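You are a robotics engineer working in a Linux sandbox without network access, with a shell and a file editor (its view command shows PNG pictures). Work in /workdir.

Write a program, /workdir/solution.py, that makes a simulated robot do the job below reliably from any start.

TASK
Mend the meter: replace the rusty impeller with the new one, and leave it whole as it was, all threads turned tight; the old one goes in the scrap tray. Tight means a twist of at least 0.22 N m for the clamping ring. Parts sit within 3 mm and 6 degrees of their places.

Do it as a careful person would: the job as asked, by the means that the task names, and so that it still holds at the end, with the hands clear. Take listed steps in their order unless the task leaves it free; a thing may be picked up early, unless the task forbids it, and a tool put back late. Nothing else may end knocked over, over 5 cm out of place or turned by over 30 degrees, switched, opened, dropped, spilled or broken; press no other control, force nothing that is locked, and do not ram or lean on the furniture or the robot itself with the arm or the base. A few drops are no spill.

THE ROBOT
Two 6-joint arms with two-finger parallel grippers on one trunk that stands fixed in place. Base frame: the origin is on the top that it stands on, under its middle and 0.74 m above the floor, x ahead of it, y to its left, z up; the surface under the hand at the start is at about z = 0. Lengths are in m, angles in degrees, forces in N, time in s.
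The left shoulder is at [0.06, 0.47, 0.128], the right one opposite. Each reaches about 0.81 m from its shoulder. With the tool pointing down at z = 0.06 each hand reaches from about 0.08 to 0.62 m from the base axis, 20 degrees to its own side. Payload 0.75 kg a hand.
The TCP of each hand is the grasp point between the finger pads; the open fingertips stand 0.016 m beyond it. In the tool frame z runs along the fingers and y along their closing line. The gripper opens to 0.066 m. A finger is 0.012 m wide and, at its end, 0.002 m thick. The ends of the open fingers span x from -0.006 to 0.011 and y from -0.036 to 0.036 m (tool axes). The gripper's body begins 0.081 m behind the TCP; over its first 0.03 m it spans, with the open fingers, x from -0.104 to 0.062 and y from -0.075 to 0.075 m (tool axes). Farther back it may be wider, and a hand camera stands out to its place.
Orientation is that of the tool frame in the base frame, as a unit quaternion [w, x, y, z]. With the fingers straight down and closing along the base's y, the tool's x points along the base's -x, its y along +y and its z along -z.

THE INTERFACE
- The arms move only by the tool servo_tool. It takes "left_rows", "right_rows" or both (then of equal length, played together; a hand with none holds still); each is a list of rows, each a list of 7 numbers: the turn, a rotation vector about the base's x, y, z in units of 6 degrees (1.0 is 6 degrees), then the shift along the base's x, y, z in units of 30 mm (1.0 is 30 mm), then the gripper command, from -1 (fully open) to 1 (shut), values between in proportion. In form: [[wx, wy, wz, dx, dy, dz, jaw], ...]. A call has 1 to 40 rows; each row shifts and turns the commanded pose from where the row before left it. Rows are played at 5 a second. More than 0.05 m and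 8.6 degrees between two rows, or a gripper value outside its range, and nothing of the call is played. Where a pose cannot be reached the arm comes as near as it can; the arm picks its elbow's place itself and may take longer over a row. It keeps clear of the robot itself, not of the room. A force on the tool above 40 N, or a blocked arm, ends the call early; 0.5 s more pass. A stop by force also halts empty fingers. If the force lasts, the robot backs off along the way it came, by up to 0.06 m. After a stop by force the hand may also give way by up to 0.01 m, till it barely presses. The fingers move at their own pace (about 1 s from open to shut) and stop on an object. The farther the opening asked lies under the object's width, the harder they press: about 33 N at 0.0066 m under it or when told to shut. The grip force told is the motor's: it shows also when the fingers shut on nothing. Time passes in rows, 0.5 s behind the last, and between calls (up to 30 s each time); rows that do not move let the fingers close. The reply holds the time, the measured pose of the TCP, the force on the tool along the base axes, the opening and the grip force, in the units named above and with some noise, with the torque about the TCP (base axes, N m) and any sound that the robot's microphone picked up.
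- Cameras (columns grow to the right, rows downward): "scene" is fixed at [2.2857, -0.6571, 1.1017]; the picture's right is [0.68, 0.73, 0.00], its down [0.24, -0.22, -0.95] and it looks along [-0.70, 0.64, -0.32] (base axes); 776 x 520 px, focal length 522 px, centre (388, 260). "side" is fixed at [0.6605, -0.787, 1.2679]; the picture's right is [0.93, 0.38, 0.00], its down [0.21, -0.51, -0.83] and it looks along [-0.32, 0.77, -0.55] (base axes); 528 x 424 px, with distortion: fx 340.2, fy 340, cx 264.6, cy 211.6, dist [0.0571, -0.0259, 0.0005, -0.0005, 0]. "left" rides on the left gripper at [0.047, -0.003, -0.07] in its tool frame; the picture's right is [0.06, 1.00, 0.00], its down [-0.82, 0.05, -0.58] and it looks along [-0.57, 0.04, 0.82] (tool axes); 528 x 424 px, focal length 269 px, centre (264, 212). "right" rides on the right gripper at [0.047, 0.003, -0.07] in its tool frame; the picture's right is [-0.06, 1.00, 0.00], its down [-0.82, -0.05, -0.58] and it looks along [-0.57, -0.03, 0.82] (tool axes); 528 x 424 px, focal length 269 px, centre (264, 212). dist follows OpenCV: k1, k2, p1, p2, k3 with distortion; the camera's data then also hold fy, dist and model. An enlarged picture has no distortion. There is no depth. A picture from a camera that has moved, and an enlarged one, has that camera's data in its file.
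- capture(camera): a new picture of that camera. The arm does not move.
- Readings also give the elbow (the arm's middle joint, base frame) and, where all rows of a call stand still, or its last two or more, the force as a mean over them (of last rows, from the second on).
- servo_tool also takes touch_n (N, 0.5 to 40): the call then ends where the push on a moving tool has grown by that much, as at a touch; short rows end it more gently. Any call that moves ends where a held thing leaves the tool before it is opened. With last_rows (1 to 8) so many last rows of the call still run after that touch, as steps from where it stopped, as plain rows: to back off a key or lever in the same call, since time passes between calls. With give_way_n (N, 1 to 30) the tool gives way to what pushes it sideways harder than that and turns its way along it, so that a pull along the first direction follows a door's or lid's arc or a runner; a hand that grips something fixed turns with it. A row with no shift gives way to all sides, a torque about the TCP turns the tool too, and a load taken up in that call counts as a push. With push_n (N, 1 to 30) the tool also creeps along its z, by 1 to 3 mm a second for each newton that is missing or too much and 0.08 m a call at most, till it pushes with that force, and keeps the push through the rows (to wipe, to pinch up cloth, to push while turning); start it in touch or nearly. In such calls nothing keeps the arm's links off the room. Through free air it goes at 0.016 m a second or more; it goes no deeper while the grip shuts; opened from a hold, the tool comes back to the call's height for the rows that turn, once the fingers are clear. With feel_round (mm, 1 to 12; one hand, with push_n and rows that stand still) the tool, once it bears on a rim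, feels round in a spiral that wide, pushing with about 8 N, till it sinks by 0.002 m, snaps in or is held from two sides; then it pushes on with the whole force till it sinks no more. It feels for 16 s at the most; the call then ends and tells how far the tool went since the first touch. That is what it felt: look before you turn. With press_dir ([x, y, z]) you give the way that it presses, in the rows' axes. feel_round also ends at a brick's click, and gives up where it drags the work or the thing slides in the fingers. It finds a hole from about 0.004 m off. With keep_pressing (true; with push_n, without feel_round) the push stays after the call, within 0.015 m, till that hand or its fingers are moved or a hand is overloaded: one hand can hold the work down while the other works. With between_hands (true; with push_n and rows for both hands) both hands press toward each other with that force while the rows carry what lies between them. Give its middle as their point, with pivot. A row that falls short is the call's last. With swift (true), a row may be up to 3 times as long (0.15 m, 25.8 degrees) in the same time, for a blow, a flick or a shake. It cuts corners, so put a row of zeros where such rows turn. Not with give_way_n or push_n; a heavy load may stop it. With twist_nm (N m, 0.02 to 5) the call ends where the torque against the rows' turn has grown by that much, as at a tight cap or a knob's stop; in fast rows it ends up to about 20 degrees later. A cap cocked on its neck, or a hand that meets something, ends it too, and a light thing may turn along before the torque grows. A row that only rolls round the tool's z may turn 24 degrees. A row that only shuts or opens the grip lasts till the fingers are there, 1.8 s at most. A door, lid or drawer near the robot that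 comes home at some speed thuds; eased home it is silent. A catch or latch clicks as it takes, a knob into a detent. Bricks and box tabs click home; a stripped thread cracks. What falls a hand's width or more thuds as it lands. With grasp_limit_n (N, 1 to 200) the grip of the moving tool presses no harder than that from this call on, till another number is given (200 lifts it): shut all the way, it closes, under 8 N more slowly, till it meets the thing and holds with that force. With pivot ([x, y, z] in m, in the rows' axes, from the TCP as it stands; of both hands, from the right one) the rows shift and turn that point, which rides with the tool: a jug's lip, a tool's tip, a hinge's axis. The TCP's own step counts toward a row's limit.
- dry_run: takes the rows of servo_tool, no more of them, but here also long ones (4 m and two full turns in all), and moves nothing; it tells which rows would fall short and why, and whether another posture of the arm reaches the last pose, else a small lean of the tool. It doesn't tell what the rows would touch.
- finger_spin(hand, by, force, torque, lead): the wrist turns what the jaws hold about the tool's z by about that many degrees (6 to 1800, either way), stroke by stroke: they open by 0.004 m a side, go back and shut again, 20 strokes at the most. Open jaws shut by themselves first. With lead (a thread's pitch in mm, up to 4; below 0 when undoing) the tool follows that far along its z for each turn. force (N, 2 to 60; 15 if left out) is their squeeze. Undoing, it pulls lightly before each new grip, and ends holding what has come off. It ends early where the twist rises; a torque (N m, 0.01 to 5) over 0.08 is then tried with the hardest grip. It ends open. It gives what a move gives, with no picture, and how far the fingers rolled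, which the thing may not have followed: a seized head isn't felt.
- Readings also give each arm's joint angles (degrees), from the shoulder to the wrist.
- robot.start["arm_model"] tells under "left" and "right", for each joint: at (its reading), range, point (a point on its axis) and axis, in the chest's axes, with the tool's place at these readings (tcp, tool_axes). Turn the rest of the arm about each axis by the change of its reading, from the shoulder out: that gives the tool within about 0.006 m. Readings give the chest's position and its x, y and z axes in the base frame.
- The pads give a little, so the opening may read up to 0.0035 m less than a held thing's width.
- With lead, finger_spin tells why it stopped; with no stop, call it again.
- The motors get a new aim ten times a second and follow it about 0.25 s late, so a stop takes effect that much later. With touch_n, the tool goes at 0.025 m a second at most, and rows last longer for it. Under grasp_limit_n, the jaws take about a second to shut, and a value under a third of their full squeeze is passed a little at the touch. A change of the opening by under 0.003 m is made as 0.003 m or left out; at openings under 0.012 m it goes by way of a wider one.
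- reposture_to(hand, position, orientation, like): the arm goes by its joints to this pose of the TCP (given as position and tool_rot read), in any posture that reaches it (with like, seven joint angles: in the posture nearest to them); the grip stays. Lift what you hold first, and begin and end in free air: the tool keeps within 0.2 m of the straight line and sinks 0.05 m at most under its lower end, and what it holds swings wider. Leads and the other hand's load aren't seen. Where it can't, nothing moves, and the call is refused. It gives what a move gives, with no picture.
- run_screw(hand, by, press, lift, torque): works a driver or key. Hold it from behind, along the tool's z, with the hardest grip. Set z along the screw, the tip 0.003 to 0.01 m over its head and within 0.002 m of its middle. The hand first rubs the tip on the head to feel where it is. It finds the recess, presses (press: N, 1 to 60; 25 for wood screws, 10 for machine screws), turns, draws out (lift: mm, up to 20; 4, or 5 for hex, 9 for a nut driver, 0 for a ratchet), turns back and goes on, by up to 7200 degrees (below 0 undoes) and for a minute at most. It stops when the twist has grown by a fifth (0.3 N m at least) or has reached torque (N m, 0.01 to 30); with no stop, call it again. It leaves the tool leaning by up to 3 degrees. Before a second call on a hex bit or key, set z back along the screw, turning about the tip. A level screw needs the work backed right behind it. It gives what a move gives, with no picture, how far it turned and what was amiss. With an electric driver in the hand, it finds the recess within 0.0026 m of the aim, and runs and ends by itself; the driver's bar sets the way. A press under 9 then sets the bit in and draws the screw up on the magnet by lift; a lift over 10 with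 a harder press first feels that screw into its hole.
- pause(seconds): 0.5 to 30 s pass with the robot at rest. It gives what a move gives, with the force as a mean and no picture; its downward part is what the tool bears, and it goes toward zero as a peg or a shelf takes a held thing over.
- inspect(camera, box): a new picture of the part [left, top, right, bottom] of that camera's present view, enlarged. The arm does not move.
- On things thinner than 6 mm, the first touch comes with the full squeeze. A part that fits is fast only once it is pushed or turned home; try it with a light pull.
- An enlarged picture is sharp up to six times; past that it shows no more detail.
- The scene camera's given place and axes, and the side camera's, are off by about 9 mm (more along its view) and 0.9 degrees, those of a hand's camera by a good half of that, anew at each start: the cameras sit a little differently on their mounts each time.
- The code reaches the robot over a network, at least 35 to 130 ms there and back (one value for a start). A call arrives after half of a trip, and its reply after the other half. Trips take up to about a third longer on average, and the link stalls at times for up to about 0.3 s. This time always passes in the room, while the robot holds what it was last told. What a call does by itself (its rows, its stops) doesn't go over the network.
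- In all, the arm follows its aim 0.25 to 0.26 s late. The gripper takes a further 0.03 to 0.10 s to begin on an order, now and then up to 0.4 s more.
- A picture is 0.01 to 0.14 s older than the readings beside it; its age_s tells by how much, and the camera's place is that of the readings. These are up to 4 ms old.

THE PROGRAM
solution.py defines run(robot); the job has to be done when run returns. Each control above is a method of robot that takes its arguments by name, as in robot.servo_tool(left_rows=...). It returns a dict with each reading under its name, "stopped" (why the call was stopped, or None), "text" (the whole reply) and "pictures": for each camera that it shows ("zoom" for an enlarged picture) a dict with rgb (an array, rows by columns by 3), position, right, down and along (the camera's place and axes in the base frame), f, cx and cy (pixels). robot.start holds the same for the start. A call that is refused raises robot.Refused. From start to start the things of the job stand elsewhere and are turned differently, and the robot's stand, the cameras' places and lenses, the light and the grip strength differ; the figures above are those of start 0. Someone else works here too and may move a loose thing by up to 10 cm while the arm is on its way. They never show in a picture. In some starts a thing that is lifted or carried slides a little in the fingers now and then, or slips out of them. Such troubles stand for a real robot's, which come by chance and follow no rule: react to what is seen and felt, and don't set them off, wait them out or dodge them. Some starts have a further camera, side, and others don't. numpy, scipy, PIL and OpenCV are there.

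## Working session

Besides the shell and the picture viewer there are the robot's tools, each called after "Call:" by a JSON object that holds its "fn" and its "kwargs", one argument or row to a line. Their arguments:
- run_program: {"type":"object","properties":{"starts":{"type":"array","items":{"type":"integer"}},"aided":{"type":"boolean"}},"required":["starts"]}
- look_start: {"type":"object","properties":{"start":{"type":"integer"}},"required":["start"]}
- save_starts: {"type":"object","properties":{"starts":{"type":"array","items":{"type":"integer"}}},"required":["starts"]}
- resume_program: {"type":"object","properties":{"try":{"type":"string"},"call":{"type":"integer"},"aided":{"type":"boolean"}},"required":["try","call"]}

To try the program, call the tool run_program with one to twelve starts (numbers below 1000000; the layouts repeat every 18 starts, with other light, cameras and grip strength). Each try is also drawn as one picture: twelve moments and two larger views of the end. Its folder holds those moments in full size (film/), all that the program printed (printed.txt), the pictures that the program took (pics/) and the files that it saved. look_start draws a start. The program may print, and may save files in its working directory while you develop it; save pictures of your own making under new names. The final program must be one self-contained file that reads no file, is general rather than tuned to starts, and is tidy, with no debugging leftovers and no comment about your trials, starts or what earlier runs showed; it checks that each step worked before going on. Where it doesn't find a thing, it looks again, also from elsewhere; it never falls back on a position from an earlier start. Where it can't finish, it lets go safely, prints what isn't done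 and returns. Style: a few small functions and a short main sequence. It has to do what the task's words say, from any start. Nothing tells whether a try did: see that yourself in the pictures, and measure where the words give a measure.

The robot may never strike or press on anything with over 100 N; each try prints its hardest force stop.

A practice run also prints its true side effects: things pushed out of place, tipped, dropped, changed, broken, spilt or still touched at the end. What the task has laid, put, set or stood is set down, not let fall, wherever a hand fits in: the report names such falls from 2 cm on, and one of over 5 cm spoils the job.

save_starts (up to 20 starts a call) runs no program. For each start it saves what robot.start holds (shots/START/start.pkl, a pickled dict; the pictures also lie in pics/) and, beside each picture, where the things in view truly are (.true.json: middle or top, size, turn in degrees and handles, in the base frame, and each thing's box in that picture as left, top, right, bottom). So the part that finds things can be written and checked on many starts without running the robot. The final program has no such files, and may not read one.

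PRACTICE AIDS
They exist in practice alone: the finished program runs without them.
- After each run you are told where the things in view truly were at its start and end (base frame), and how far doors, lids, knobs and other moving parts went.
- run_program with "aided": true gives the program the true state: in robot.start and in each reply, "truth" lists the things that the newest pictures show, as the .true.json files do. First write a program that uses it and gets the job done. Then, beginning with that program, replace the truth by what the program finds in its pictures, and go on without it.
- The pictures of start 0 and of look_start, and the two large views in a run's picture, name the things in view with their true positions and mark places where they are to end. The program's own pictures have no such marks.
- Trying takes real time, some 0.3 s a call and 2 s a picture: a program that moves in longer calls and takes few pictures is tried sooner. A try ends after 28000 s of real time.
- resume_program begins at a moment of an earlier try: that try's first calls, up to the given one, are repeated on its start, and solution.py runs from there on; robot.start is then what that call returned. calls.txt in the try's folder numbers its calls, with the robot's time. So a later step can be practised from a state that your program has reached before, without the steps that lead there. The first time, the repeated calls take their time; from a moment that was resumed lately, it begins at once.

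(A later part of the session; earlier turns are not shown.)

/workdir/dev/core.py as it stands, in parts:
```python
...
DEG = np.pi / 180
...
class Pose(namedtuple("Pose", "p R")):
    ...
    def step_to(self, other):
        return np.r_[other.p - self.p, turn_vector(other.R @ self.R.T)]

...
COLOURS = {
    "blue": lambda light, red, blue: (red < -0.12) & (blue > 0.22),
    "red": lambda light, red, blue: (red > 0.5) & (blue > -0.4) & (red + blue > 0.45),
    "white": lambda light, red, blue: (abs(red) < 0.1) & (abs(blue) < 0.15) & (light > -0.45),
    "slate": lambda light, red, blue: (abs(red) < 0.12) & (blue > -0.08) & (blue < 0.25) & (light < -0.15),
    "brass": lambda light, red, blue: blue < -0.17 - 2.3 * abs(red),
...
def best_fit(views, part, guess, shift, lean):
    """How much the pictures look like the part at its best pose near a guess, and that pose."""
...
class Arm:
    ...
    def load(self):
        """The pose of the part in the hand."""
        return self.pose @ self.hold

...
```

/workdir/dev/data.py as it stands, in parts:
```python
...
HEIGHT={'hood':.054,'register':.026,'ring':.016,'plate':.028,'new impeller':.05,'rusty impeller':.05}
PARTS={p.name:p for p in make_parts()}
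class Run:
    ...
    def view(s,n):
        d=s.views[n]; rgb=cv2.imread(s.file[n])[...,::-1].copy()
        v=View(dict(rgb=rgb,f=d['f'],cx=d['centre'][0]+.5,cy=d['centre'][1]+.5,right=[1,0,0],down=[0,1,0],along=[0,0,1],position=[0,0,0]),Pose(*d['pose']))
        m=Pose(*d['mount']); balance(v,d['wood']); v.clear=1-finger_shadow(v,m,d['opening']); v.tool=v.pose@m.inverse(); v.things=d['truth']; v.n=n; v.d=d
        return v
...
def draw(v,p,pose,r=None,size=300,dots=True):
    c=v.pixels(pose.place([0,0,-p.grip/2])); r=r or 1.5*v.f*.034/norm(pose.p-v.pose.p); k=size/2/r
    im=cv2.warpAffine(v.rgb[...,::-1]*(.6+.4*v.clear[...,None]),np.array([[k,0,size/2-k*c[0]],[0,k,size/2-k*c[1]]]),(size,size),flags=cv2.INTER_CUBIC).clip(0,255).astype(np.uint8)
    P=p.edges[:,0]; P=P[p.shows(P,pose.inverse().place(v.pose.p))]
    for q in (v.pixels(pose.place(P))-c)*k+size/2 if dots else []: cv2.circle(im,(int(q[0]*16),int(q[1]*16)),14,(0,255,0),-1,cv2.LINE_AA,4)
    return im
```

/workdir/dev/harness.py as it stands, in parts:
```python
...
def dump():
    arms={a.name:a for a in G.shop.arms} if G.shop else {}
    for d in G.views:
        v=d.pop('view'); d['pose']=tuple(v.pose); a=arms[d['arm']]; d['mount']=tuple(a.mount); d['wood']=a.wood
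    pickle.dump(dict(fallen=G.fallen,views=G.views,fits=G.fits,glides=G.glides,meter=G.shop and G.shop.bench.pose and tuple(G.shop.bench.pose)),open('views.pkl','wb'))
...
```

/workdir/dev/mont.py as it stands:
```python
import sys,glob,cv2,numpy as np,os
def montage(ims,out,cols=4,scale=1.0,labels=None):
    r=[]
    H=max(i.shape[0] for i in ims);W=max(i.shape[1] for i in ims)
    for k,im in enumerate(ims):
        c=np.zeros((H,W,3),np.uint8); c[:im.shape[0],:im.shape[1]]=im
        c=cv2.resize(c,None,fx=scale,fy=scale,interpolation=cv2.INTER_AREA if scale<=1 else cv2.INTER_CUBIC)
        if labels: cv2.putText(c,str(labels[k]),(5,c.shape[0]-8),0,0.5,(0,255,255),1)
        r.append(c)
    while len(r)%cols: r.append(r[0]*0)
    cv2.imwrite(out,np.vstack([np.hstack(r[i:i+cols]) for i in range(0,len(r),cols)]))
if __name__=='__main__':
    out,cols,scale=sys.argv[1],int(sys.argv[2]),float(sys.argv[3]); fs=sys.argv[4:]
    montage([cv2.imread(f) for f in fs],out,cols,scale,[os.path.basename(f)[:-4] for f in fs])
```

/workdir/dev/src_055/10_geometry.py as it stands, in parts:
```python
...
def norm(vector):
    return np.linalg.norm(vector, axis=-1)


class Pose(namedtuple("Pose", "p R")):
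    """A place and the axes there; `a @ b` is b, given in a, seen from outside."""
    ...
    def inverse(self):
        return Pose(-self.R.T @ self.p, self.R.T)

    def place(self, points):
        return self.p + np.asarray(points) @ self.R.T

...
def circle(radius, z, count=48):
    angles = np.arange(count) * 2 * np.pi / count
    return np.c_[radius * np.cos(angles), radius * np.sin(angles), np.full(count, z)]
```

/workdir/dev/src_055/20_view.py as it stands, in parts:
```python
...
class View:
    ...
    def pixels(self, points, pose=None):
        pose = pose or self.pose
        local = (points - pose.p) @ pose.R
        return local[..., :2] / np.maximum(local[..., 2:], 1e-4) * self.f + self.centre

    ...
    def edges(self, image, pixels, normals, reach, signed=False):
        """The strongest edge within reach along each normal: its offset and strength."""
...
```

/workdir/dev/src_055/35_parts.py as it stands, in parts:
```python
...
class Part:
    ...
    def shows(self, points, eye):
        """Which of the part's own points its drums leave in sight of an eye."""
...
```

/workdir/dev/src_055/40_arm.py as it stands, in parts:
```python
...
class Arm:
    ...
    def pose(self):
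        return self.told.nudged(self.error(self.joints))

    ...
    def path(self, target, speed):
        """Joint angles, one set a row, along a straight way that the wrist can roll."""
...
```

```bash
cd /workdir && cat dev/data.py && cat dev/harness.py && cat dev/wrapper.py && cat dev/sm.py && ls runs/055_start167
```

```text
import sys; sys.path.insert(0,'/workdir/dev')
from core import *
import pickle, time, glob, json, os
from mont import montage
np.set_printoptions(precision=4, suppress=True, linewidth=200)
U=np.repeat([1000,57.3],3)
HEIGHT={'hood':.054,'register':.026,'ring':.016,'plate':.028,'new impeller':.05,'rusty impeller':.05}
PARTS={p.name:p for p in make_parts()}
class Run:
    def __init__(s,run):
        s.dir=f'/workdir/runs/{run}'; s.name=run; s.d=pickle.load(open(s.dir+'/views.pkl','rb')); s.views={v['n']:v for v in s.d['views']}; s.fits=s.d['fits']
        s.files=sorted([f for f in glob.glob(s.dir+'/pics/*.png') if not os.path.basename(f).startswith('000')],key=lambda f:int(os.path.basename(f).split('_')[0]))
        s.file=dict(zip(list(s.views)[::-1],s.files[::-1]))
    def view(s,n):
        d=s.views[n]; rgb=cv2.imread(s.file[n])[...,::-1].copy()
        v=View(dict(rgb=rgb,f=d['f'],cx=d['centre'][0]+.5,cy=d['centre'][1]+.5,right=[1,0,0],down=[0,1,0],along=[0,0,1],position=[0,0,0]),Pose(*d['pose']))
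        m=Pose(*d['mount']); balance(v,d['wood']); v.clear=1-finger_shadow(v,m,d['opening']); v.tool=v.pose@m.inverse(); v.things=d['truth']; v.n=n; v.d=d
        return v
def true_pose(p,t): return upright(t['centre'],t['centre'][2]-HEIGHT[p.name]/2+p.grip,t['yaw']*DEG)
def draw(v,p,pose,r=None,size=300,dots=True):
    c=v.pixels(pose.place([0,0,-p.grip/2])); r=r or 1.5*v.f*.034/norm(pose.p-v.pose.p); k=size/2/r
    im=cv2.warpAffine(v.rgb[...,::-1]*(.6+.4*v.clear[...,None]),np.array([[k,0,size/2-k*c[0]],[0,k,size/2-k*c[1]]]),(size,size),flags=cv2.INTER_CUBIC).clip(0,255).astype(np.uint8)
    P=p.edges[:,0]; P=P[p.shows(P,pose.inverse().place(v.pose.p))]
    for q in (v.pixels(pose.place(P))-c)*k+size/2 if dots else []: cv2.circle(im,(int(q[0]*16),int(q[1]*16)),14,(0,255,0),-1,cv2.LINE_AA,4)
    return im
"""dev wrapper: logs calls, fits and truth; checkpoints"""
import sys; sys.path.insert(0,'/workdir/dev')
import core, pickle, time, os, traceback, shutil, copy
from core import *
np.set_printoptions(precision=4, suppress=True, linewidth=220)
U=np.repeat([1000,57.3],3)
NAMES={'meter hood':'hood','meter register':'register','clamping ring':'ring','sealing plate':'plate','new impeller':'new impeller','rusty impeller':'rusty impeller','scrap tray':'tray'}
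HEIGHT={'hood':.054,'register':.026,'ring':.016,'plate':.028,'new impeller':.05,'rusty impeller':.05}
G=type('G',(),dict(n=0,t=0,depth=0,truth={},seen={},shop=None,f=None,views=[],fits=[],glides=[],scores=[],fallen=[]))
def say(*a): print(f'{G.n:4d} {G.t:6.1f}',' '*G.depth,*a,file=G.f,flush=True)
def r1(x,k=1): return np.round(np.asarray(x)*k,1)
class Robot:
    def __init__(s,robot): s.robot=robot; s.start=robot.start; s.Refused=robot.Refused
    def __getattr__(s,n):
        def call(**kw):
            r=getattr(s.robot,n)(**kw); G.n+=1; G.t=r.get('time_s',G.t); G.reply=r
            if r.get('stopped') or r.get('heard'): say('!!',r.get('stopped'),'| heard',r.get('heard'))
            if n=='servo_tool' and 'out of reach' in r['text']: say('!! SHORT',[l for l in r['text'].split('\n') if 'out of reach' in l])
            if n=='capture':
                G.truth={NAMES[t['name']]:t for t in r.get('truth') or [] if t['name'] in NAMES}
                for k,t in G.truth.items():
                    o=G.seen.get(k)
                    if k in('tray','new impeller') and o and norm(np.subtract(o['centre'],t['centre']))>.004 and t['foot_top_z'][0]<.003 and o['foot_top_z'][0]<.003: say('** MOVED',k,o['centre'],t['centre'],o['yaw'],t['yaw'])
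                    if t['tilt']>12 and (not o or abs(o['tilt']-t['tilt'])>5): say('** TILTED',k,t['centre'],t['tilt'])
                    G.seen[k]=t
            return r
        return call
def brief(x):
    if isinstance(x,Part): return x.name
    if isinstance(x,Arm): return x.name
    if isinstance(x,Pose): return f'({r1(x.p,1000)} y{x.yaw/DEG:.0f} t{x.tilt/DEG:.1f})'
    if isinstance(x,float): return f'{x:.4g}'
    return ''
def trace(owner,name,after=None):
    f=getattr(owner,name)
    def g(*a,**k):
        if not after: say(name,*[b for b in map(brief,a) if b])
        G.depth+=1
        try: r=f(*a,**k)
        except Trouble as e:
            if not getattr(e,'told',0): e.told=1; say('XX',type(e).__name__,e)
            raise
        finally: G.depth-=1
        if after: after(r,*a,**k)
        return r
    g.__name__=name; setattr(owner,name,g)
def state(a): return f'p{r1(a.pose.p,1000)} wr{a.wrist(a.pose)/DEG:.0f}'+(f' lean{180-a.pose.tilt/DEG:.0f}' if a.pose.tilt<3 else '')+f' F{a.force} T{a.twist} w{a.opening*1000:.1f}'
def a_glide(r,a,t,*x,**k):
    say('  glide',a.name[0],'miss',r1(t.step_to(a.pose)*U),state(a))
    G.glides.append(dict(n=G.n,arm=a.name,q=a.joints,want=G.path[-1],q0=G.path[0],lag=a.lag,lag0=G.lag0,rows=len(G.path)-1,F=a.force,lead=a.chain.inverse(a.command,a.joints)-a.joints))
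def a_path(r,a,*x): G.path=r; G.lag0=a.lag
def a_state(n): return lambda r,a,*x,**k: say(' ',n,a.name[0],*[brief(float(v)) for v in x],*k,state(a))
def a_fit(r,view,part,guess,*x,**k):
    t=G.truth.get(part.name); e=''
    if t and r: e=f"err {r1(r.place([0,0,HEIGHT[part.name]/2-part.grip])-t['centre'],1000)} tilt {r.tilt/DEG:.1f}/{t['tilt']} yaw {r.yaw/DEG:.0f}/{t['yaw']}"
    elif t: e=f"TRUE {t['centre']} tilt {t['tilt']}"
    say('FIT' if r else 'NOFIT',part.name,'pic',view.n,np.round(G.scores,2),'step',r1(guess.step_to(r)*U) if r else brief(guess),e)
    G.scores=[]
    G.fits.append(dict(n=view.n,part=part.name,guess=tuple(guess),args=x,result=r and tuple(r),truth=t))
def a_fallen(r,views,part,place):
    t=G.seen.get(part.name); e=t and f"TRUE {t['centre']} tilt {t['tilt']}"
    if t and r: e+=f" err {r1(r.place([0,0,HEIGHT[part.name]/2-part.grip])-t['centre'],1000)} tilt {r.tilt/DEG:.0f} foot {part.foot(r)*1000:.0f}"
    say('FALLEN' if r else 'NOFALLEN',part.name,[v.n for v in views],r1(place,1000),np.round(G.scores[-3:],2),e); G.scores=[]
    G.fallen.append(dict(ns=[v.n for v in views],part=part.name,place=place,result=r and tuple(r),truth=t))
def a_picture(v,a): v.n=G.n; v.before=v.pose; G.views.append(dict(n=G.n,arm=a.name,f=v.f,centre=v.centre,view=v,truth=G.truth,opening=a.opening,part=a.part and a.part.name))
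def a_look(v,a): say('  look',v.n,r1(v.before.step_to(v.pose)*U),'' if a.views and a.views[-1].n==v.n else 'UNLOCATED')
def a_survey(r,shop):
    T=G.seen; say('survey',brief(shop.bench.pose),T.get('hood',{}).get('centre'),'tray',brief(shop.tray),T.get('tray',{}).get('centre'),'new',brief(shop.parts[-1].pose),T.get('new impeller',{}).get('centre'))
def checkpoint(shop,k):
    arms=shop.arms; robots=[a.robot for a in arms]
    for a in arms:
        a.robot=None
        for v in a.views: v.rgb=v.light=v.tint=v.wood=v.clear=None
    pickle.dump((G.n,k,shop),open(f'ck{k}.pkl','wb'))
    for a,r in zip(arms,robots): a.robot=r
    say('CKPT',k,G.n)
def install():
    Shop.sweep.__defaults__=(lambda arm:arm.picture(),)
    for n in 'lay_aside scrap refit pick put recover take_hold lower let_go unscrew screw_on snap_on withdraw calibrate measure_meter confirm'.split()+EXTRA:
        if hasattr(core,n): trace(core,n)
    for n in 'sweep make_way choose_sighting'.split():
        if hasattr(Shop,n): trace(Shop,n)
    trace(Arm,'glide',a_glide); trace(Arm,'path',a_path); trace(core,'best_fit',lambda r,*a:G.scores.append(r[0])); trace(Arm,'picture',a_picture); trace(Arm,'look',a_look); trace(core,'fit_part',a_fit); trace(core,'survey',a_survey); trace(core,'fit_fallen',a_fallen)
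    trace(core,'find_meter',lambda r,vs:(say('find_meter',brief(r)),pickle.dump([tuple(v.pose) for v in vs],open('first_poses.pkl','wb'))))
    for n in('push','roll','set_opening'): trace(Arm,n,a_state(n))
    core.print=lambda *a:(print(*a),say('PRINT',*a))
EXTRA='settle find_again search stand_up lift_fallen set_down pinch'.split()
def dump():
    arms={a.name:a for a in G.shop.arms} if G.shop else {}
    for d in G.views:
        v=d.pop('view'); d['pose']=tuple(v.pose); a=arms[d['arm']]; d['mount']=tuple(a.mount); d['wood']=a.wood
    pickle.dump(dict(fallen=G.fallen,views=G.views,fits=G.fits,glides=G.glides,meter=G.shop and G.shop.bench.pose and tuple(G.shop.bench.pose)),open('views.pkl','wb'))
def runner(resume=None,stop=99,then=None):
    def run(robot):
        G.f=open('log.txt','w'); shutil.copy('/workdir/dev/core.py','core_used.txt'); install(); robot=Robot(robot); k0=0
        realShop,realplan,realsurvey=core.Shop,core.plan,core.survey
        if resume:
            G.n,k0,shop=pickle.load(open('/workdir/runs/'+resume+'.pkl','rb'))
            for a in shop.arms: a.robot=robot; a.lag=getattr(a,'lag',np.zeros(6))
            for p,q in zip(shop.parts,make_parts()): p.__dict__.update({k:v for k,v in q.__dict__.items() if k not in('pose','dial','turns')}); p.turns=getattr(p,'turns',q.turns*(k0<3))
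            core.survey=lambda shop:None
        else: shop=Shop(robot)
        G.shop=shop; core.Shop=lambda robot:shop
        def plan(shop):
            core.Shop=realShop
            def wrap_(k,action):
                def g(shop,part): checkpoint(shop,k); action(shop,part)
                g.__name__=action.__name__; return g
            steps=[(wrap_(k,a),p) for k,(a,p) in enumerate(realplan(shop))][k0:stop]
            return steps+([(then,shop.parts[0])] if then else [])
        core.plan=plan; t0=time.process_time()
        try: core.run(robot)
        except Exception: say(traceback.format_exc()); raise
        finally: say('END cpu %.0f rss %d'%(time.process_time()-t0,__import__('resource').getrusage(0).ru_maxrss>>10)); dump()
    return run
import sys; sys.path.insert(0,'/workdir/dev')
from harness import *
run=runner()
import sys,re,glob,os,numpy as np
for d in sorted(sum([glob.glob(f'/workdir/runs/{a}*') for a in sys.argv[1:]],[])):
    L=open(d+'/log.txt').read().split('\n'); print('==',os.path.basename(d),L[-2:][0].split('END')[-1]); step=''; tw=[]; slides=0; insettle=False; fz=0
    for i,l in enumerate(L):
        w=l.split()
        if len(w)>3 and w[2] in('lay_aside','scrap','refit'): step=' '.join(w[2:4])
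        m=re.search(r'F\[ *(\S+) +(\S+) +(\S+) *\] T(\S+)',l)
        if m:
            if 'roll' in l and step=='refit ring': tw.append(float(m[4]))
            if step!='refit hood': fz=max(fz,abs(float(m[3])))
        if ' settle ' in l: insettle=True
        elif insettle and re.search('let_go|screw_on|snap_on|XX',l): insettle=False
        elif insettle and ' push ' in l: print('   slide',step,l[:4])
        show=re.search(r'XX|\*\*|NOFIT|Error|Traceback',l) or ('!!' in l and not re.search('heard (snap|pop)|torque grew',l))
        m=re.search(r' FIT .*? \[([^]]*)\] step \[([^]]*)\]',l)
        if m:
            s=np.array(m[2].split(),float); sc=max(map(float,m[1].split()))
            if np.linalg.norm(s[:3]*[1,1,.6 if "plate" in l else 1])>(4 if len(m[1].split())>2 else 9) or np.linalg.norm(s[3:5])>3 or sc<.36: show=True
        if show: print('  ',step,'|',re.sub(' +',' ',l)[:170])
    print('   twist',tw and (float(np.median(tw[:3])),tw[-1]),'maxFz',fz,'unlocated',sum('UNLOC' in l for l in L))
calls.txt
ck0.pkl
ck1.pkl
ck2.pkl
ck3.pkl
ck4.pkl
ck5.pkl
ck6.pkl
ck7.pkl
ck8.pkl
ck9.pkl
core_used.txt
film
film.png
first_poses.pkl
log.txt
pics
printed.txt
solution.py
views.pkl
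```

```bash
cd /workdir && awk '/CKPT.*ck5/,/CKPT.*ck6/' runs/055_start167/log.txt | cut -c1-220 | head -120
```

```text
(no output)
```

```bash
cd /workdir && awk '/CKPT 5/,/CKPT 6/' runs/055_start167/log.txt | sed 's/  */ /g' | cut -c1-200 | grep -v glide | head -90
```

```text
 251 395.0 CKPT 5 251
 251 395.0 refit new impeller
 251 395.0 pick right new impeller ([ 177.9 -107. 80. ] y-0 t0.0)
 251 395.0 make_way right
 257 405.7 take_hold right new impeller ([0. 0. 0.] y60 t180.0)
 257 405.7 set_opening r 0.032 p[ 301.2 -449.6 320.2] wr-0 F[ 6. -0.6 5.9] T-0.15 w31.5
 262 413.7 look 262 [ 0.3 -0.4 1.3 -0.1 0.1 0.1] 
 262 413.7 FIT new impeller pic 262 [0.49 0.49] step [-2.9 -0.9 0. 0. 0. 0. ] err [ 5.1 -5.9 0. ] tilt 0.0/0 yaw -0/90.0
 267 419.9 look 267 [-0.3 0.2 -0.7 0.1 -0.1 -0. ] 
 267 419.9 FIT new impeller pic 267 [0.48 0.48] step [-0.2 0.3 0. 0. 0. 0. ] err [ 4.9 -5.6 0. ] tilt 0.0/0 yaw -0/90.0
 272 426.9 set_opening r 0 p[ 72.2 -72.6 52. ] wr-28 F[0.3 1. 4.1] T-0.1 w11.5
 274 429.7 put right new impeller ([ 177.9 -107. 80. ] y-0 t0.0)
 274 429.7 lower right ([ 177.9 -107. 80. ] y-0 t0.0)
 278 432.8 look 278 [-0.1 0.1 -0.2 -0. -0. 0. ] 
 278 432.8 FIT new impeller pic 278 [0.33 0.33 0.33 0.35] step [-0.4 -0.9 3.2 0. 0. 0. ] err [ 4.2 -6.2 2.2] tilt 0.2/0 yaw 61/90.0
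 282 438.0 look 282 [ 0.2 -0.2 0. 0. 0. 0. ] 
 282 438.0 FIT new impeller pic 282 [0.34 0.35 0.34 0.41] step [ -4.3 -7. -15.5 19. -11. -0. ] err [ 4.2 -4.2 -11.2] tilt 21.8/0 yaw 60/89.0
 285 444.2 push r 3 p[184.5 -95. 106.2] wr-11 lean22 F[1.1 2.8 5.1] T-0.07 w11.5
 285 444.2 settle right ([ 177.9 -107. 80. ] y-0 t0.0)
 286 444.2 ** TILTED new impeller [0.175, -0.099, 0.082] 22
 286 444.2 look 286 [ 0.2 -0.3 -0.4 0. 0.1 0. ] 
 286 444.2 FIT new impeller pic 286 [0.13 0.43 0.15 0.41] step [ -0.1 -0. -0.5 20.1 -11.4 -0.1] err [ 3. -7.7 -11.3] tilt 1.0/22 yaw 60/92.0
 289 449.7 push r 3 p[186.5 -94. 103.4] wr-14 lean22 F[2.3 0. 4.9] T0.06 w11.5
 290 449.7 look 290 [ 0. 0.2 0.1 0. -0. -0. ] 
 290 449.7 FIT new impeller pic 290 [0.1 0.42 0.15 0.4 ] step [ -0.5 -0.7 0.9 18.7 -11.7 0. ] err [ 2.8 -8.4 -10.8] tilt 0.3/26 yaw 58/91.0
 293 455.2 push r 3 p[187.6 -94.5 103.2] wr-15 lean21 F[3.7 9.1 5.4] T0.05 w11.5
 294 455.2 look 294 [-0.3 -0. -0. 0. -0.1 0. ] 
 294 455.2 FIT new impeller pic 294 [0.1 0.41 0.35 0.41] step [ -0. -0.2 1.1 18.1 -12.3 -0.1] err [ 2.4 -7.5 -10.2] tilt 0.8/26 yaw 56/90.0
 297 460.6 push r 3 p[187.5 -94.2 102.1] wr-18 lean22 F[2.8 2.8 4.7] T0.12 w11.5
 298 460.6 look 298 [ 0.1 0.2 0.2 -0.1 0. -0. ] 
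 298 460.6 FIT new impeller pic 298 [0.09 0.39 0.35 0.4 ] step [ -0.3 -0.1 0.8 17.3 -12.7 0.1] err [ 2.1 -8. -9.5] tilt 0.2/28 yaw 54/90.0
 301 466.3 push r 3 p[188. -93.5 100.2] wr-20 lean21 F[5. 7.5 4.7] T0.14 w11.5
 302 466.3 look 302 [ 0.1 -0.1 -0.2 0. -0. -0. ] 
 302 466.3 FIT new impeller pic 302 [0.14 0.37 0.13 0.38] step [ -0.4 -0.7 -0.2 16.7 -13.2 0. ] err [ 1.9 -7.7 -9.7] tilt 0.4/31 yaw 52/91.0
 305 472.0 push r 3 p[188. -95.9 101.5] wr-22 lean21 F[ 6.9 12.5 6.5] T0.07 w11.5
 305 472.0 XX Mishap the new impeller does not go into its seat
 305 472.0 PRINT Trying again: the new impeller does not go into its seat
 305 472.0 recover new impeller
 307 474.8 put right new impeller ([ 177.9 -107. 80. ] y-0 t0.0)
 307 474.8 lower right ([ 177.9 -107. 80. ] y-0 t0.0)
 309 476.3 ** TILTED new impeller [0.179, -0.094, 0.128] 14
 309 476.3 look 309 [ 0.4 -0.2 -0.1 0. -0. 0. ] 
 309 476.3 NOFIT new impeller pic 309 [0.08 0.27 0.05 0.27] step ([ 177.9 -106.4 146.2] y50 t20.5) TRUE [0.179, -0.094, 0.128] tilt 14
 313 481.4 look 313 [-0.2 0. 0.4 -0. 0. 0. ] 
 313 481.4 FIT new impeller pic 313 [0.05 0.26 0.04 0.4 ] step [ 2.5 4.7 6.7 18.6 -15.4 -0.1] err [ 2.4 -6.4 -2.2] tilt 2.9/15 yaw 50/87.0
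 318 489.5 push r 3 p[186.8 -98.2 104.1] wr-23 lean23 F[-0.2 -1.9 6.2] T-0.07 w11.5
 318 489.5 settle right ([ 177.9 -107. 80. ] y-0 t0.0)
 319 489.5 ** TILTED new impeller [0.176, -0.1, 0.081] 25
 319 489.5 look 319 [-0. 0.3 -0. -0.1 0. -0. ] 
 319 489.5 FIT new impeller pic 319 [0.04 0.4 0.37 0.39] step [ -1.4 -1.3 -2.9 16.1 -14.6 -0.1] err [ 1.9 -7.2 -5.7] tilt 1.7/25 yaw 48/87.0
 322 494.9 push r 3 p[189.1 -96.9 100.4] wr-26 lean21 F[1.3 2.7 5.2] T0.07 w11.5
 323 494.9 ** TILTED new impeller [0.178, -0.099, 0.078] 31
 323 494.9 look 323 [-0. -0.3 -0. 0. -0. 0. ] 
 323 494.9 FIT new impeller pic 323 [0.05 0.42 0.38 0.39] step [ -1.5 -1.3 -0.4 16.1 -16. -0.1] err [ 1.6 -7.2 -7.2] tilt 1.9/31 yaw 45/86.0
 326 500.3 push r 3 p[191.6 -95.6 95. ] wr-28 lean22 F[ 7.1 12.7 6.3] T0.07 w11.5
 327 500.3 ** TILTED new impeller [0.179, -0.098, 0.074] 39
 327 500.3 look 327 [ 0.2 0.1 0.1 -0. 0.1 0. ] 
 327 500.3 FIT new impeller pic 327 [0.11 0.39 0.26 0.38] step [ -1. -0.8 -0.4 14.6 -15.8 -0.3] err [ 1.1 -7.7 -8.9] tilt 0.8/39 yaw 43/87.0
 330 506.2 push r 3 p[191.2 -95.8 94.4] wr-30 lean21 F[6.3 6.1 4. ] T0.01 w11.4
 331 506.2 look 331 [-0.5 0.2 -0.2 0. -0.1 -0. ] 
 331 506.2 FIT new impeller pic 331 [0.1 0.38 0.1 0.37] step [ 0. 0.1 -1.7 14.1 -16.4 0.1] err [ 0.9 -7.6 -11.1] tilt 0.5/39 yaw 41/87.0
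 334 511.9 push r 3 p[190.4 -97.6 95.4] wr-33 lean21 F[6.6 6.1 5.8] T-0.08 w11.4
 335 511.9 look 335 [ 0.4 0.2 0.3 -0. 0. 0. ] 
 335 511.9 FIT new impeller pic 335 [0.06 0.41 0.09 0.4 ] step [ 0.7 0.5 -1. 14. -17.8 -0.1] err [ 1. -7.9 -12. ] tilt 1.3/37 yaw 38/85.0
 338 517.6 push r 3 p[190.5 -98.4 96.2] wr-34 lean22 F[10.9 13.6 5.4] T-0.07 w11.4
 338 517.6 XX Mishap the new impeller does not go into its seat
 338 517.6 PRINT Trying again: the new impeller does not go into its seat
 338 517.6 recover new impeller
 340 520.4 put right new impeller ([ 177.9 -107. 80. ] y-0 t0.0)
 340 520.4 lower right ([ 177.9 -107. 80. ] y-0 t0.0)
 342 521.9 ** TILTED new impeller [0.184, -0.095, 0.128] 16
 342 521.9 look 342 [ 0. -0.7 -0.5 0.1 -0.1 0. ] 
 342 521.9 FIT new impeller pic 342 [0.16 0.08 0.18 0.32] step [ 6.2 4.9 -3.1 10.4 -14.2 0.2] err [ -0.3 -9. -12.9] tilt 3.9/16 yaw 36/81.0
 346 527.2 look 346 [ 0.2 0.3 0.3 -0.1 0.1 0. ] 
 346 527.2 FIT new impeller pic 346 [0.05 0.35 0.36 0.48] step [ 8.6 5.7 14. 2.7 -3.8 0. ] err [ 4.5 -5.4 0.9] tilt 12.9/12 yaw 35/79.0
 355 539.2 push r 3 p[ 174.4 -108.4 75.2] wr-39 F[0.1 0.5 6.6] T0.1 w11.4
 355 539.2 settle right ([ 177.9 -107. 80. ] y-0 t0.0)
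 355 539.2 let_go right 0.045
 356 540.5 set_opening r 0.032 p[ 175.3 -108.7 74.4] wr-39 F[2.8 2.1 4.6] T0.02 w29.5
 358 542.6 confirm right new impeller ([ 177.9 -107. 80. ] y-0 t0.0)
 359 542.6 look 359 [-0.6 -0.2 0.1 0.1 -0. 0. ] 
 359 542.6 FIT new impeller pic 359 [0.45 0.46 0.45 0.46] step [ 0.8 -0. 0. 0. 0. 0. ] err [ 4.2 -5.6 0. ] tilt 0.0/0 yaw 0/77.0
 359 542.6 CKPT 6 359
```

```bash
cd /workdir && awk '/CKPT 5/,/CKPT 6/' runs/055_start173/log.txt | sed 's/  */ /g' | cut -c1-200 | grep -v glide | head -120
```

```text
 252 383.5 CKPT 5 252
 252 383.5 refit new impeller
 252 383.5 pick right new impeller ([ 168.9 -104.6 80. ] y-0 t0.0)
 252 383.5 make_way right
 259 393.6 take_hold right new impeller ([0. 0. 0.] y45 t180.0)
 259 393.6 set_opening r 0.032 p[ 301.7 -449.8 319.4] wr-0 F[ 6.5 -0.4 5.9] T-0.03 w31.6
 264 402.0 look 264 [ 0.2 -0.9 -0.1 0. -0. 0. ] 
 264 402.0 FIT new impeller pic 264 [0.48 0.44] step [ 3.3 -1.1 0. 0. 0. 0. ] err [-5.7 -3.1 0. ] tilt 0.0/0 yaw -0/20.0
 268 406.6 look 268 [ 0. 0.3 -0.3 -0. -0. -0. ] 
 268 406.6 FIT new impeller pic 268 [0.45 0.44] step [ 0. -0.1 0. 0. 0. 0. ] err [-5.7 -3.2 0. ] tilt 0.0/0 yaw -0/20.0
 273 413.4 set_opening r 0 p[112.2 3. 49.9] wr-39 F[ 0.9 -4.7 2.4] T0.07 w11.6
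 275 416.0 put right new impeller ([ 168.9 -104.6 80. ] y-0 t0.0)
 275 416.0 lower right ([ 168.9 -104.6 80. ] y-0 t0.0)
 279 419.2 look 279 [0.3 0. 0.1 0. 0. 0. ] 
 279 419.2 FIT new impeller pic 279 [0.41 0.4 0.41 0.41] step [-0.7 -0.7 0.8 0. 0. 0. ] err [-4.9 -2.8 1. ] tilt 0.1/0 yaw 45/20.0
 283 424.3 look 283 [ 0.3 0.4 0.1 -0. 0. -0.1] 
 283 424.3 FIT new impeller pic 283 [0.22 0.31 0.29 0.33] step [ 2. 2. 4.1 -5.2 5.3 -0. ] err [-6. -2.4 5. ] tilt 7.4/0 yaw 44/20.0
 287 430.9 push r 3 p[ 167.9 -105.7 103.7] wr-29 F[-1.9 -6.9 4. ] T0.06 w11.6
 287 430.9 settle right ([ 168.9 -104.6 80. ] y-0 t0.0)
 288 430.9 look 288 [ 0.4 -0.7 0.2 0.2 0.1 0.1] 
 288 430.9 FIT new impeller pic 288 [0.25 0.37 0.31 0.35] step [ 0.3 0.4 -0.2 -6. 6. 0. ] err [-6. -3. 5.3] tilt 1.0/6 yaw 45/20.0
 291 436.1 push r 3 p[ 166.7 -106.7 103.9] wr-29 lean9 F[-0.4 -5.6 4.2] T-0.05 w11.6
 292 436.1 look 292 [ 0. 0.2 0.1 -0. -0. -0. ] 
 292 436.1 FIT new impeller pic 292 [0.27 0.37 0.34 0.37] step [-0.6 -0.5 0.8 -5.8 5.9 -0. ] err [-6.3 -3.5 5.9] tilt 0.4/7 yaw 44/19.0
 295 441.7 push r 3 p[ 170. -104.4 104.8] wr-29 lean9 F[-2.2 -5.2 5.3] T0.0 w11.6
 296 441.7 look 296 [ 0.3 -0.4 -0.1 0.1 0.1 0.1] 
 296 441.7 FIT new impeller pic 296 [0.31 0.48 0.37 0.48] step [-1.8 -1.5 -2.2 -4.1 4.2 0. ] err [-5.8 -3.5 3.7] tilt 2.9/3 yaw 44/20.0
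 299 446.9 push r 3 p[ 170.4 -103.2 105.5] wr-29 F[-0.8 -7.7 3.9] T0.0 w11.6
 300 446.9 look 300 [-0. 0.1 0.2 -0.1 -0. -0. ] 
 300 446.9 FIT new impeller pic 300 [0.29 0.45 0.36 0.47] step [ 0.1 0. -0. -4.1 4.3 -0. ] err [-6.1 -4.1 3.5] tilt 0.3/1 yaw 44/19.0
 307 456.3 push r 3 p[ 168.7 -103.6 77.8] wr-30 F[ 1.3 -2.6 4.4] T0.03 w11.6
 308 456.3 look 308 [-0. 0.3 -0.1 -0. -0. -0. ] 
 308 456.3 FIT new impeller pic 308 [0.3 0.41 0.32 0.41] step [ -0.3 -0.3 -2.7 14. -14.8 -0.1] err [2.3 5.2 3.9] tilt 26.8/2 yaw 44/20.0
 308 456.3 let_go right 0.045
 309 459.7 set_opening r 0.032 p[ 168.2 -104.3 75.7] wr-30 F[1.4 0.1 6.6] T0.04 w31.0
 311 461.9 confirm right new impeller ([ 168.9 -104.6 80. ] y-0 t0.0)
 312 461.9 look 312 [-0.7 0.3 -0.1 -0.1 -0.1 -0.1] 
 312 461.9 FIT new impeller pic 312 [0.46 0.42 0.46 0.45] step [0.8 0.6 0. 0. 0. 0. ] err [-4.4 -1.8 0. ] tilt 0.0/0 yaw 3/20.0
 312 461.9 CKPT 6 312
```

```bash
cd /workdir && cat dev/mont.py && cat > dev/t6.py <<'E'
from data import *
ims=[]
for run,ns in (('055_start167',(278,282,286,346)),('055_start173',(279,283,288,308))):
    r=Run(run); p=PARTS['new impeller']
    row1=[];row2=[]
    for n in ns:
        v=r.view(n); f=[f for f in r.fits if f['n']==n][0]
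        g=Pose(*f['guess']); res=Pose(*f['result'])
        a=draw(v,p,g,size=330,dots=False); 
        # draw result in the same crop
        c=v.pixels(g.place([0,0,-p.grip/2])); rr=1.5*v.f*.034/norm(g.p-v.pose.p); k=330/2/rr
        b=a.copy(); P=p.edges[:,0]; P=P[p.shows(P,res.inverse().place(v.pose.p))]
        for q in (v.pixels(res.place(P))-c)*k+165: cv2.circle(b,(int(q[0]*16),int(q[1]*16)),14,(0,255,0),-1,cv2.LINE_AA,4)
        row1.append(a); row2.append(b)
    ims+= [np.hstack(row1),np.hstack(row2)]
cv2.imwrite('/workdir/my/held.png',np.vstack(ims))
E
cd dev && python3 t6.py
```

```text
import sys,glob,cv2,numpy as np,os
def montage(ims,out,cols=4,scale=1.0,labels=None):
    r=[]
    H=max(i.shape[0] for i in ims);W=max(i.shape[1] for i in ims)
    for k,im in enumerate(ims):
        c=np.zeros((H,W,3),np.uint8); c[:im.shape[0],:im.shape[1]]=im
        c=cv2.resize(c,None,fx=scale,fy=scale,interpolation=cv2.INTER_AREA if scale<=1 else cv2.INTER_CUBIC)
        if labels: cv2.putText(c,str(labels[k]),(5,c.shape[0]-8),0,0.5,(0,255,255),1)
        r.append(c)
    while len(r)%cols: r.append(r[0]*0)
    cv2.imwrite(out,np.vstack([np.hstack(r[i:i+cols]) for i in range(0,len(r),cols)]))
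if __name__=='__main__':
    out,cols,scale=sys.argv[1],int(sys.argv[2]),float(sys.argv[3]); fs=sys.argv[4:]
    montage([cv2.imread(f) for f in fs],out,cols,scale,[os.path.basename(f)[:-4] for f in fs])
```

View /workdir/my/held.png

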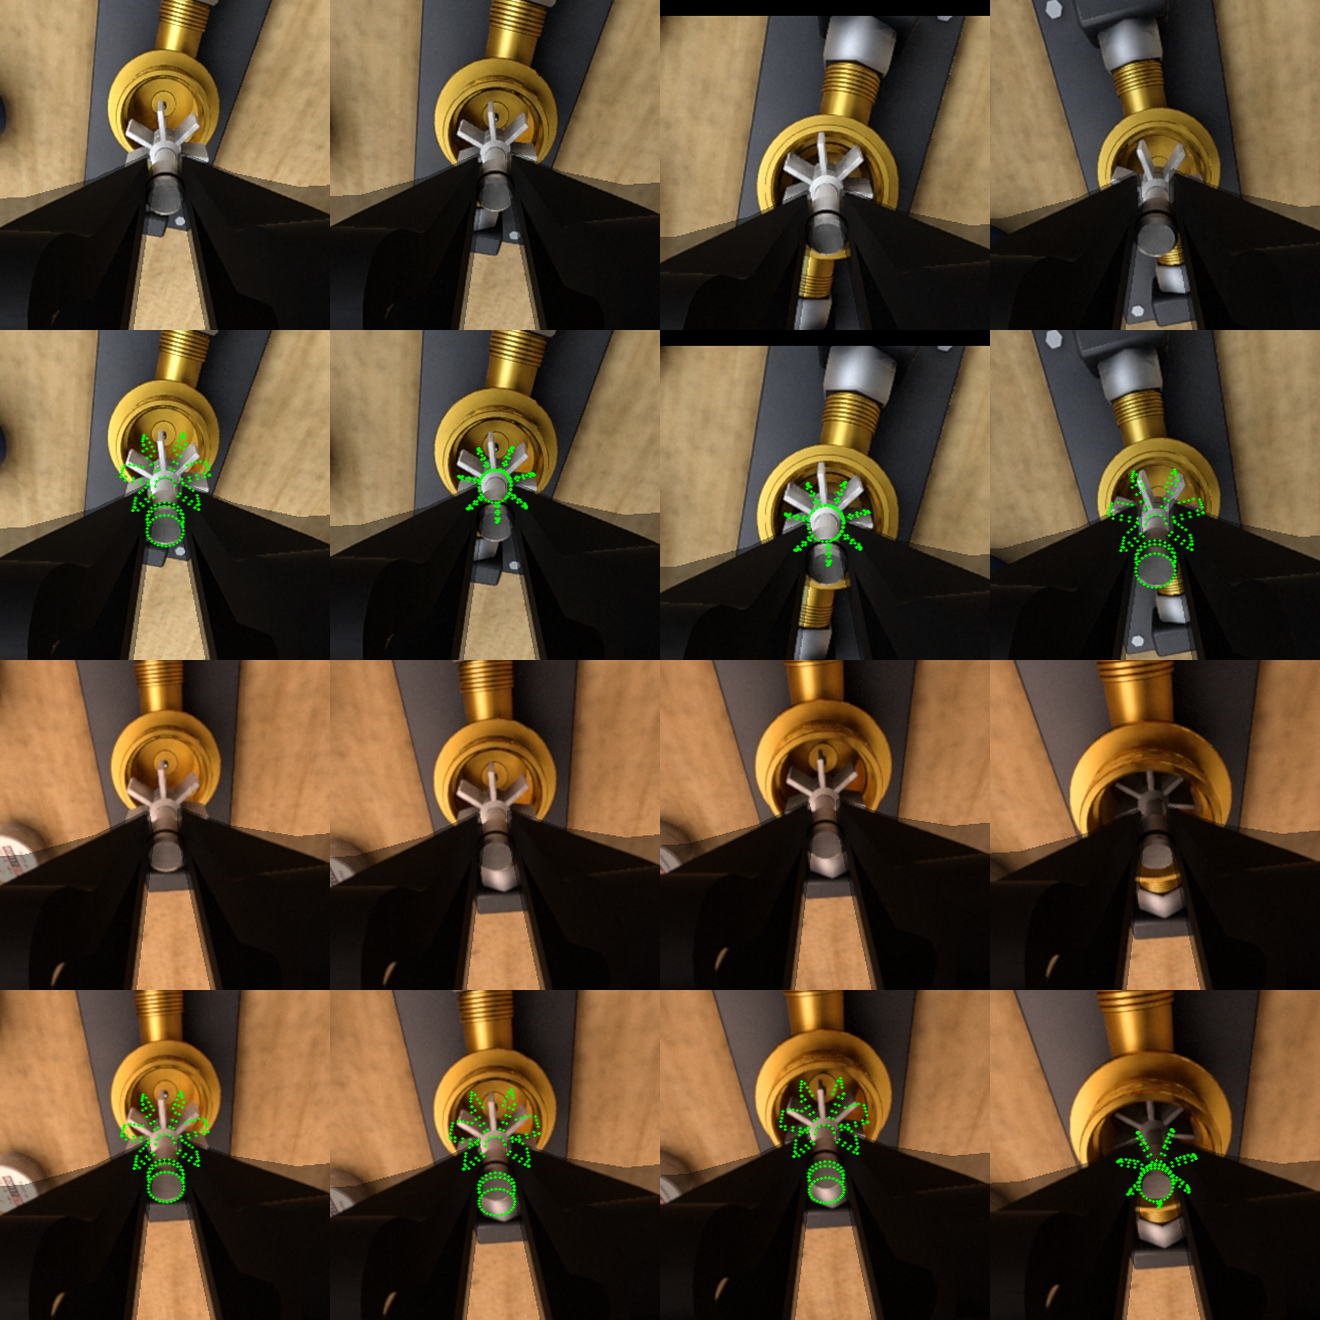

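```bash
cd /workdir/dev && cat > t7.py <<'E'
from data import *
rows=[]
for d in sorted(glob.glob('/workdir/runs/0[3-5]*')):
    if not os.path.exists(d+'/views.pkl'): continue
    try: r=Run(os.path.basename(d))
    except Exception as e: continue
    for f in r.fits:
        a=f['args']
        if len(a)==2 and a[0][1]==1.5 and f['truth'] and f['n'] in r.file:
            t=f['truth']; p=PARTS[f['part']]
            res=f['result'] and Pose(*f['result']); g=Pose(*f['guess'])
            ez=lambda q:(q.place([0,0,HEIGHT[p.name]/2-p.grip])-t['centre'])[2]*1000
            rows.append((r.name,f['n'],f['part'],a,g.tilt/DEG,t['tilt'],ez(g),res and res.tilt/DEG,res and ez(res)))
import collections
print(len(rows),collections.Counter((r[2]) for r in rows),collections.Counter((r[3]) for r in rows))
pickle.dump(rows,open('/workdir/my/heldrows.pkl','wb'))
for r in rows:
    if abs(r[4]-r[5])>3 or abs(r[6])>3.5 or r[7] is None or abs(r[7]-r[5])>3 or abs(r[8])>3.5:
        print(r[0],r[1],r[2],'guess tilt %.0f true %d ez %.1f'%r[4:7],'| res',r[7] is not None and 'tilt %.0f ez %.1f'%r[7:9])
E
python3 t7.py | head -150
```

```text
2171 Counter({'ring': 516, 'hood': 412, 'plate': 398, 'register': 392, 'new impeller': 230, 'rusty impeller': 223}) Counter({((14, 1.5, 16), (0, 16)): 1317, ((8, 1.5, 8), (0, 16)): 854})
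031_start12 77 register guess tilt 0 true 2 ez 4.1 | res tilt 3 ez 1.9
031_start12 440 hood guess tilt 0 true 3 ez 6.8 | res tilt 4 ez -0.5
033_start107 255 new impeller guess tilt 0 true 4 ez -0.7 | res tilt 3 ez -1.3
033_start109 450 hood guess tilt 1 true 1 ez 5.2 | res tilt 1 ez -0.2
035_start113 296 new impeller guess tilt 0 true 0 ez -0.7 | res False
035_start113 300 new impeller guess tilt 0 true 0 ez -0.7 | res False
035_start115 310 plate guess tilt 1 true 1 ez 6.4 | res tilt 1 ez -0.9
035_start115 374 ring guess tilt 1 true 179 ez -0.3 | res tilt 11 ez -3.1
035_start115 378 ring guess tilt 10 true 170 ez -2.7 | res tilt 1 ez -2.4
035_start115 385 ring guess tilt 12 true 178 ez -2.9 | res tilt 2 ez -6.2
035_start115 429 ring guess tilt 0 true 180 ez -4.7 | res tilt 8 ez -15.3
035_start115 432 ring guess tilt 9 true 172 ez -14.4 | res tilt 0 ez -14.7
035_start115 439 ring guess tilt 8 true 173 ez -14.9 | res tilt 19 ez -9.4
035_start201 206 rusty impeller guess tilt 1 true 1 ez -5.5 | res tilt 1 ez -5.1
035_start201 208 rusty impeller guess tilt 0 true 0 ez -4.1 | res tilt 0 ez -3.0
038_start119 303 new impeller guess tilt 0 true 0 ez -0.8 | res tilt 5 ez 0.6
038_start119 312 new impeller guess tilt 10 true 10 ez -0.5 | res tilt 5 ez 6.6
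038_start119 316 new impeller guess tilt 15 true 5 ez 6.6 | res tilt 5 ez -0.7
038_start119 320 new impeller guess tilt 10 true 2 ez 0.5 | res tilt 3 ez -1.2
038_start119 324 new impeller guess tilt 6 true 2 ez -1.4 | res tilt 1 ez -0.2
038_start121 380 register guess tilt 0 true 0 ez 19.0 | res tilt 0 ez 2.1
039_start137 315 new impeller guess tilt 0 true 0 ez 0.7 | res tilt 0 ez 17.9
039_start137 320 new impeller guess tilt 0 true 5 ez 17.9 | res tilt 4 ez -0.8
039_start137 324 new impeller guess tilt 5 true 0 ez -1.0 | res tilt 5 ez 13.5
039_start137 328 new impeller guess tilt 0 true 5 ez 14.3 | res tilt 4 ez -1.3
039_start137 332 new impeller guess tilt 4 true 1 ez -1.4 | res tilt 0 ez -0.7
041_start144 149 ring guess tilt 0 true 7 ez 3.0 | res tilt 7 ez -0.5
041_start144 151 ring guess tilt 7 true 0 ez 0.1 | res tilt 0 ez -0.1
041_start145 149 ring guess tilt 1 true 4 ez -0.1 | res tilt 4 ez -1.5
041_start145 151 ring guess tilt 4 true 0 ez -0.5 | res tilt 0 ez 0.0
041_start145 401 register guess tilt 1 true 1 ez 14.9 | res tilt 1 ez 0.4
050_start425 210 ring guess tilt 1 true 4 ez 0.4 | res tilt 3 ez -0.2
052_start427 171 ring guess tilt 1 true 1 ez 3.6 | res tilt 1 ez -0.5
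052_start428 737 hood guess tilt 0 true 0 ez 17.1 | res tilt 0 ez -0.5
052_start430 222 ring guess tilt 0 true 1 ez -5.0 | res tilt 0 ez -1.3
052_start430 275 plate guess tilt 1 true 16 ez -0.1 | res tilt 15 ez -0.7
052_start430 277 plate guess tilt 16 true 1 ez -0.9 | res tilt 0 ez -0.7
053_start431 259 rusty impeller guess tilt 0 true 1 ez -1.6 | res tilt 0 ez -3.5
053_start438 460 rusty impeller guess tilt 0 true 0 ez -3.9 | res tilt 0 ez -1.8
055_start167 282 new impeller guess tilt 0 true 0 ez 2.4 | res tilt 22 ez -11.2
055_start167 286 new impeller guess tilt 22 true 22 ez -8.8 | res tilt 1 ez -11.3
055_start167 290 new impeller guess tilt 22 true 26 ez -9.7 | res tilt 0 ez -10.8
055_start167 294 new impeller guess tilt 21 true 26 ez -9.5 | res tilt 1 ez -10.2
055_start167 298 new impeller guess tilt 22 true 28 ez -8.4 | res tilt 0 ez -9.5
055_start167 302 new impeller guess tilt 21 true 31 ez -7.8 | res tilt 0 ez -9.7
055_start167 309 new impeller guess tilt 20 true 14 ez -7.1 | res False
055_start167 313 new impeller guess tilt 21 true 15 ez -7.1 | res tilt 3 ez -2.2
055_start167 319 new impeller guess tilt 23 true 25 ez -0.5 | res tilt 2 ez -5.7
055_start167 323 new impeller guess tilt 21 true 31 ez -5.1 | res tilt 2 ez -7.2
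055_start167 327 new impeller guess tilt 22 true 39 ez -6.5 | res tilt 1 ez -8.9
055_start167 331 new impeller guess tilt 21 true 39 ez -7.5 | res tilt 1 ez -11.1
055_start167 335 new impeller guess tilt 21 true 37 ez -9.1 | res tilt 1 ez -12.0
055_start167 342 new impeller guess tilt 22 true 16 ez -8.0 | res tilt 4 ez -12.9
055_start167 346 new impeller guess tilt 18 true 12 ez -12.5 | res tilt 13 ez 0.9
055_start173 283 new impeller guess tilt 0 true 0 ez 0.7 | res tilt 7 ez 5.0
055_start173 288 new impeller guess tilt 8 true 6 ez 5.8 | res tilt 1 ez 5.3
055_start173 292 new impeller guess tilt 9 true 7 ez 5.4 | res tilt 0 ez 5.9
055_start173 296 new impeller guess tilt 9 true 3 ez 6.1 | res tilt 3 ez 3.7
055_start173 300 new impeller guess tilt 6 true 1 ez 3.6 | res tilt 0 ez 3.5
055_start173 308 new impeller guess tilt 6 true 2 ez 3.8 | res tilt 27 ez 3.9
```

```bash
cd /workdir/dev && cat > t8.py <<'E'
import os; os.environ['OMP_NUM_THREADS']='1'; os.environ['OPENBLAS_NUM_THREADS']='1'
from data import *
import core, copy, multiprocessing as mp
cv2.setNumThreads(1)
rows=pickle.load(open('/workdir/my/heldrows.pkl','rb'))
COLOURS['any']=lambda light,red,blue: light>-99
which=sys.argv[1]; stride=int(sys.argv[2])
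def job(name):
    r=Run(name); out=[]
    for row in rows:
        if row[0]!=name or which not in row[2]: continue
        odd=abs(row[4]-row[5])>3 or abs(row[6])>3.5 or row[7] is None or abs(row[7]-row[5])>3 or abs(row[8])>3.5
        if not odd and (hash((row[1],len(name),int(name.split('t')[-1])))%stride): continue
        n=row[1]; v=r.view(n); f=[f for f in r.fits if f['n']==n][0]; t=f['truth']
        p=copy.copy(PARTS[f['part']]); p.colour='any'
        g=Pose(*f['guess']); sc=[]; res=[]
        for share in .2,1:
            for slant in (0,0),(0,16):
                s,q=best_fit([v],p,g,share*np.array((14,1.5,16)),slant); sc.append(s); res.append(q)
        score=0
        for s,q in zip(sc,res):
            if s>score+.025: score,pose=s,q
        ez=lambda q:(q.place([0,0,HEIGHT[p.name]/2-p.grip])-t['centre'])[2]*1000
        out.append(dict(row=row,sc=sc,tilts=[q.tilt/DEG for q in res],ezs=[ez(q) for q in res],steps=[g.step_to(q)*U for q in res],tilt=pose.tilt/DEG,ez=ez(pose),score=score))
    return out
if __name__=='__main__':
    with mp.Pool(2) as P: out=sum(P.map(job,sorted({r[0] for r in rows}),1),[])
    pickle.dump(out,open(f'/workdir/my/held_{which.replace(" ","")}.pkl','wb'))
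    print(len(out),np.percentile([o['score'] for o in out],[0,1,5,50]))
    for o in out:
        r=o['row']
        if abs(o['tilt']-r[5])>3 or abs(o['ez'])>3.5 or o['score']<.33: print(r[:3],'true',r[5],'got %.0f ez %.1f'%(o['tilt'],o['ez']),np.round(o['sc'],2),np.round(o['tilts']),np.round(o['ezs']))
E
time python3 t8.py 'new imp' 1
```

```text
230 [0.1147 0.1816 0.4323 0.5006]
('050_start421', 721, 'new impeller') true 0 got 18 ez 3.8 [0.11 0.14 0.14 0.13] [ 0. 18.  0.  1.] [  1.   4. -10.  -3.]
('050_start421', 724, 'new impeller') true 0 got 18 ez 5.1 [-0.01  0.12  0.17  0.21] [ 0. 19.  0. 18.] [1. 1. 7. 5.]
('050_start422', 233, 'new impeller') true 0 got 0 ez -4.1 [0.11 0.13 0.13 0.13] [0. 6. 0. 3.] [-4.  1. -6. -7.]
('050_start422', 237, 'new impeller') true 1 got 17 ez 4.0 [0.09 0.14 0.12 0.22] [ 0.  9.  0. 17.] [ -2.  -1. -10.   4.]
('050_start424', 261, 'new impeller') true 1 got 16 ez -0.6 [0.09 0.17 0.14 0.19] [ 0. 18.  0. 16.] [-2. -1. -3. -1.]
('050_start424', 265, 'new impeller') true 1 got 0 ez 2.2 [-0.    0.13  0.18  0.19] [ 0. 17.  0.  8.] [ -3.  -0.   2. -10.]
('050_start425', 407, 'new impeller') true 0 got 1 ez -12.5 [0.06 0.14 0.2  0.2 ] [ 1. 13.  1.  5.] [  3.   1. -13.  -3.]
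('050_start425', 411, 'new impeller') true 0 got 9 ez -5.0 [0.07 0.12 0.19 0.26] [ 0. 10.  0.  9.] [ -0.   1. -11.  -5.]
('055_start167', 286, 'new impeller') true 22 got 22 ez 3.7 [0.12 0.43 0.52 0.52] [22.  1. 22. 23.] [-11. -11.   4.  -1.]
('055_start167', 302, 'new impeller') true 31 got 30 ez 4.3 [0.14 0.37 0.42 0.48] [21.  1. 21. 30.] [ -5. -11.   9.   4.]
('055_start167', 319, 'new impeller') true 25 got 23 ez 4.4 [0.07 0.4  0.53 0.55] [23.  2. 23. 25.] [-3. -4.  4.  3.]
('055_start167', 327, 'new impeller') true 39 got 5 ez -7.7 [0.11 0.39 0.36 0.51] [22.  1. 22.  5.] [-9. -9.  7. -8.]
('055_start167', 331, 'new impeller') true 39 got 27 ez 8.4 [0.11 0.38 0.35 0.42] [21.  0. 21. 27.] [ -8. -10.   6.   8.]
('055_start167', 335, 'new impeller') true 37 got 35 ez 7.0 [0.07 0.41 0.33 0.43] [21.  1. 21. 35.] [-10. -12.   6.   7.]
('055_start173', 292, 'new impeller') true 7 got 9 ez 5.0 [0.27 0.37 0.43 0.45] [9. 2. 9. 7.] [6. 4. 5. 0.]
('055_start173', 296, 'new impeller') true 3 got 3 ez 3.8 [0.32 0.48 0.39 0.49] [9. 3. 9. 2.] [6. 4. 9. 3.]
('055_start173', 308, 'new impeller') true 2 got 28 ez 4.0 [0.3  0.44 0.34 0.43] [ 6. 28.  6. 27.] [ 3.  4. -9. -1.]
real	2m45.133s
user	5m8.697s
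sys	0m10.402s
```

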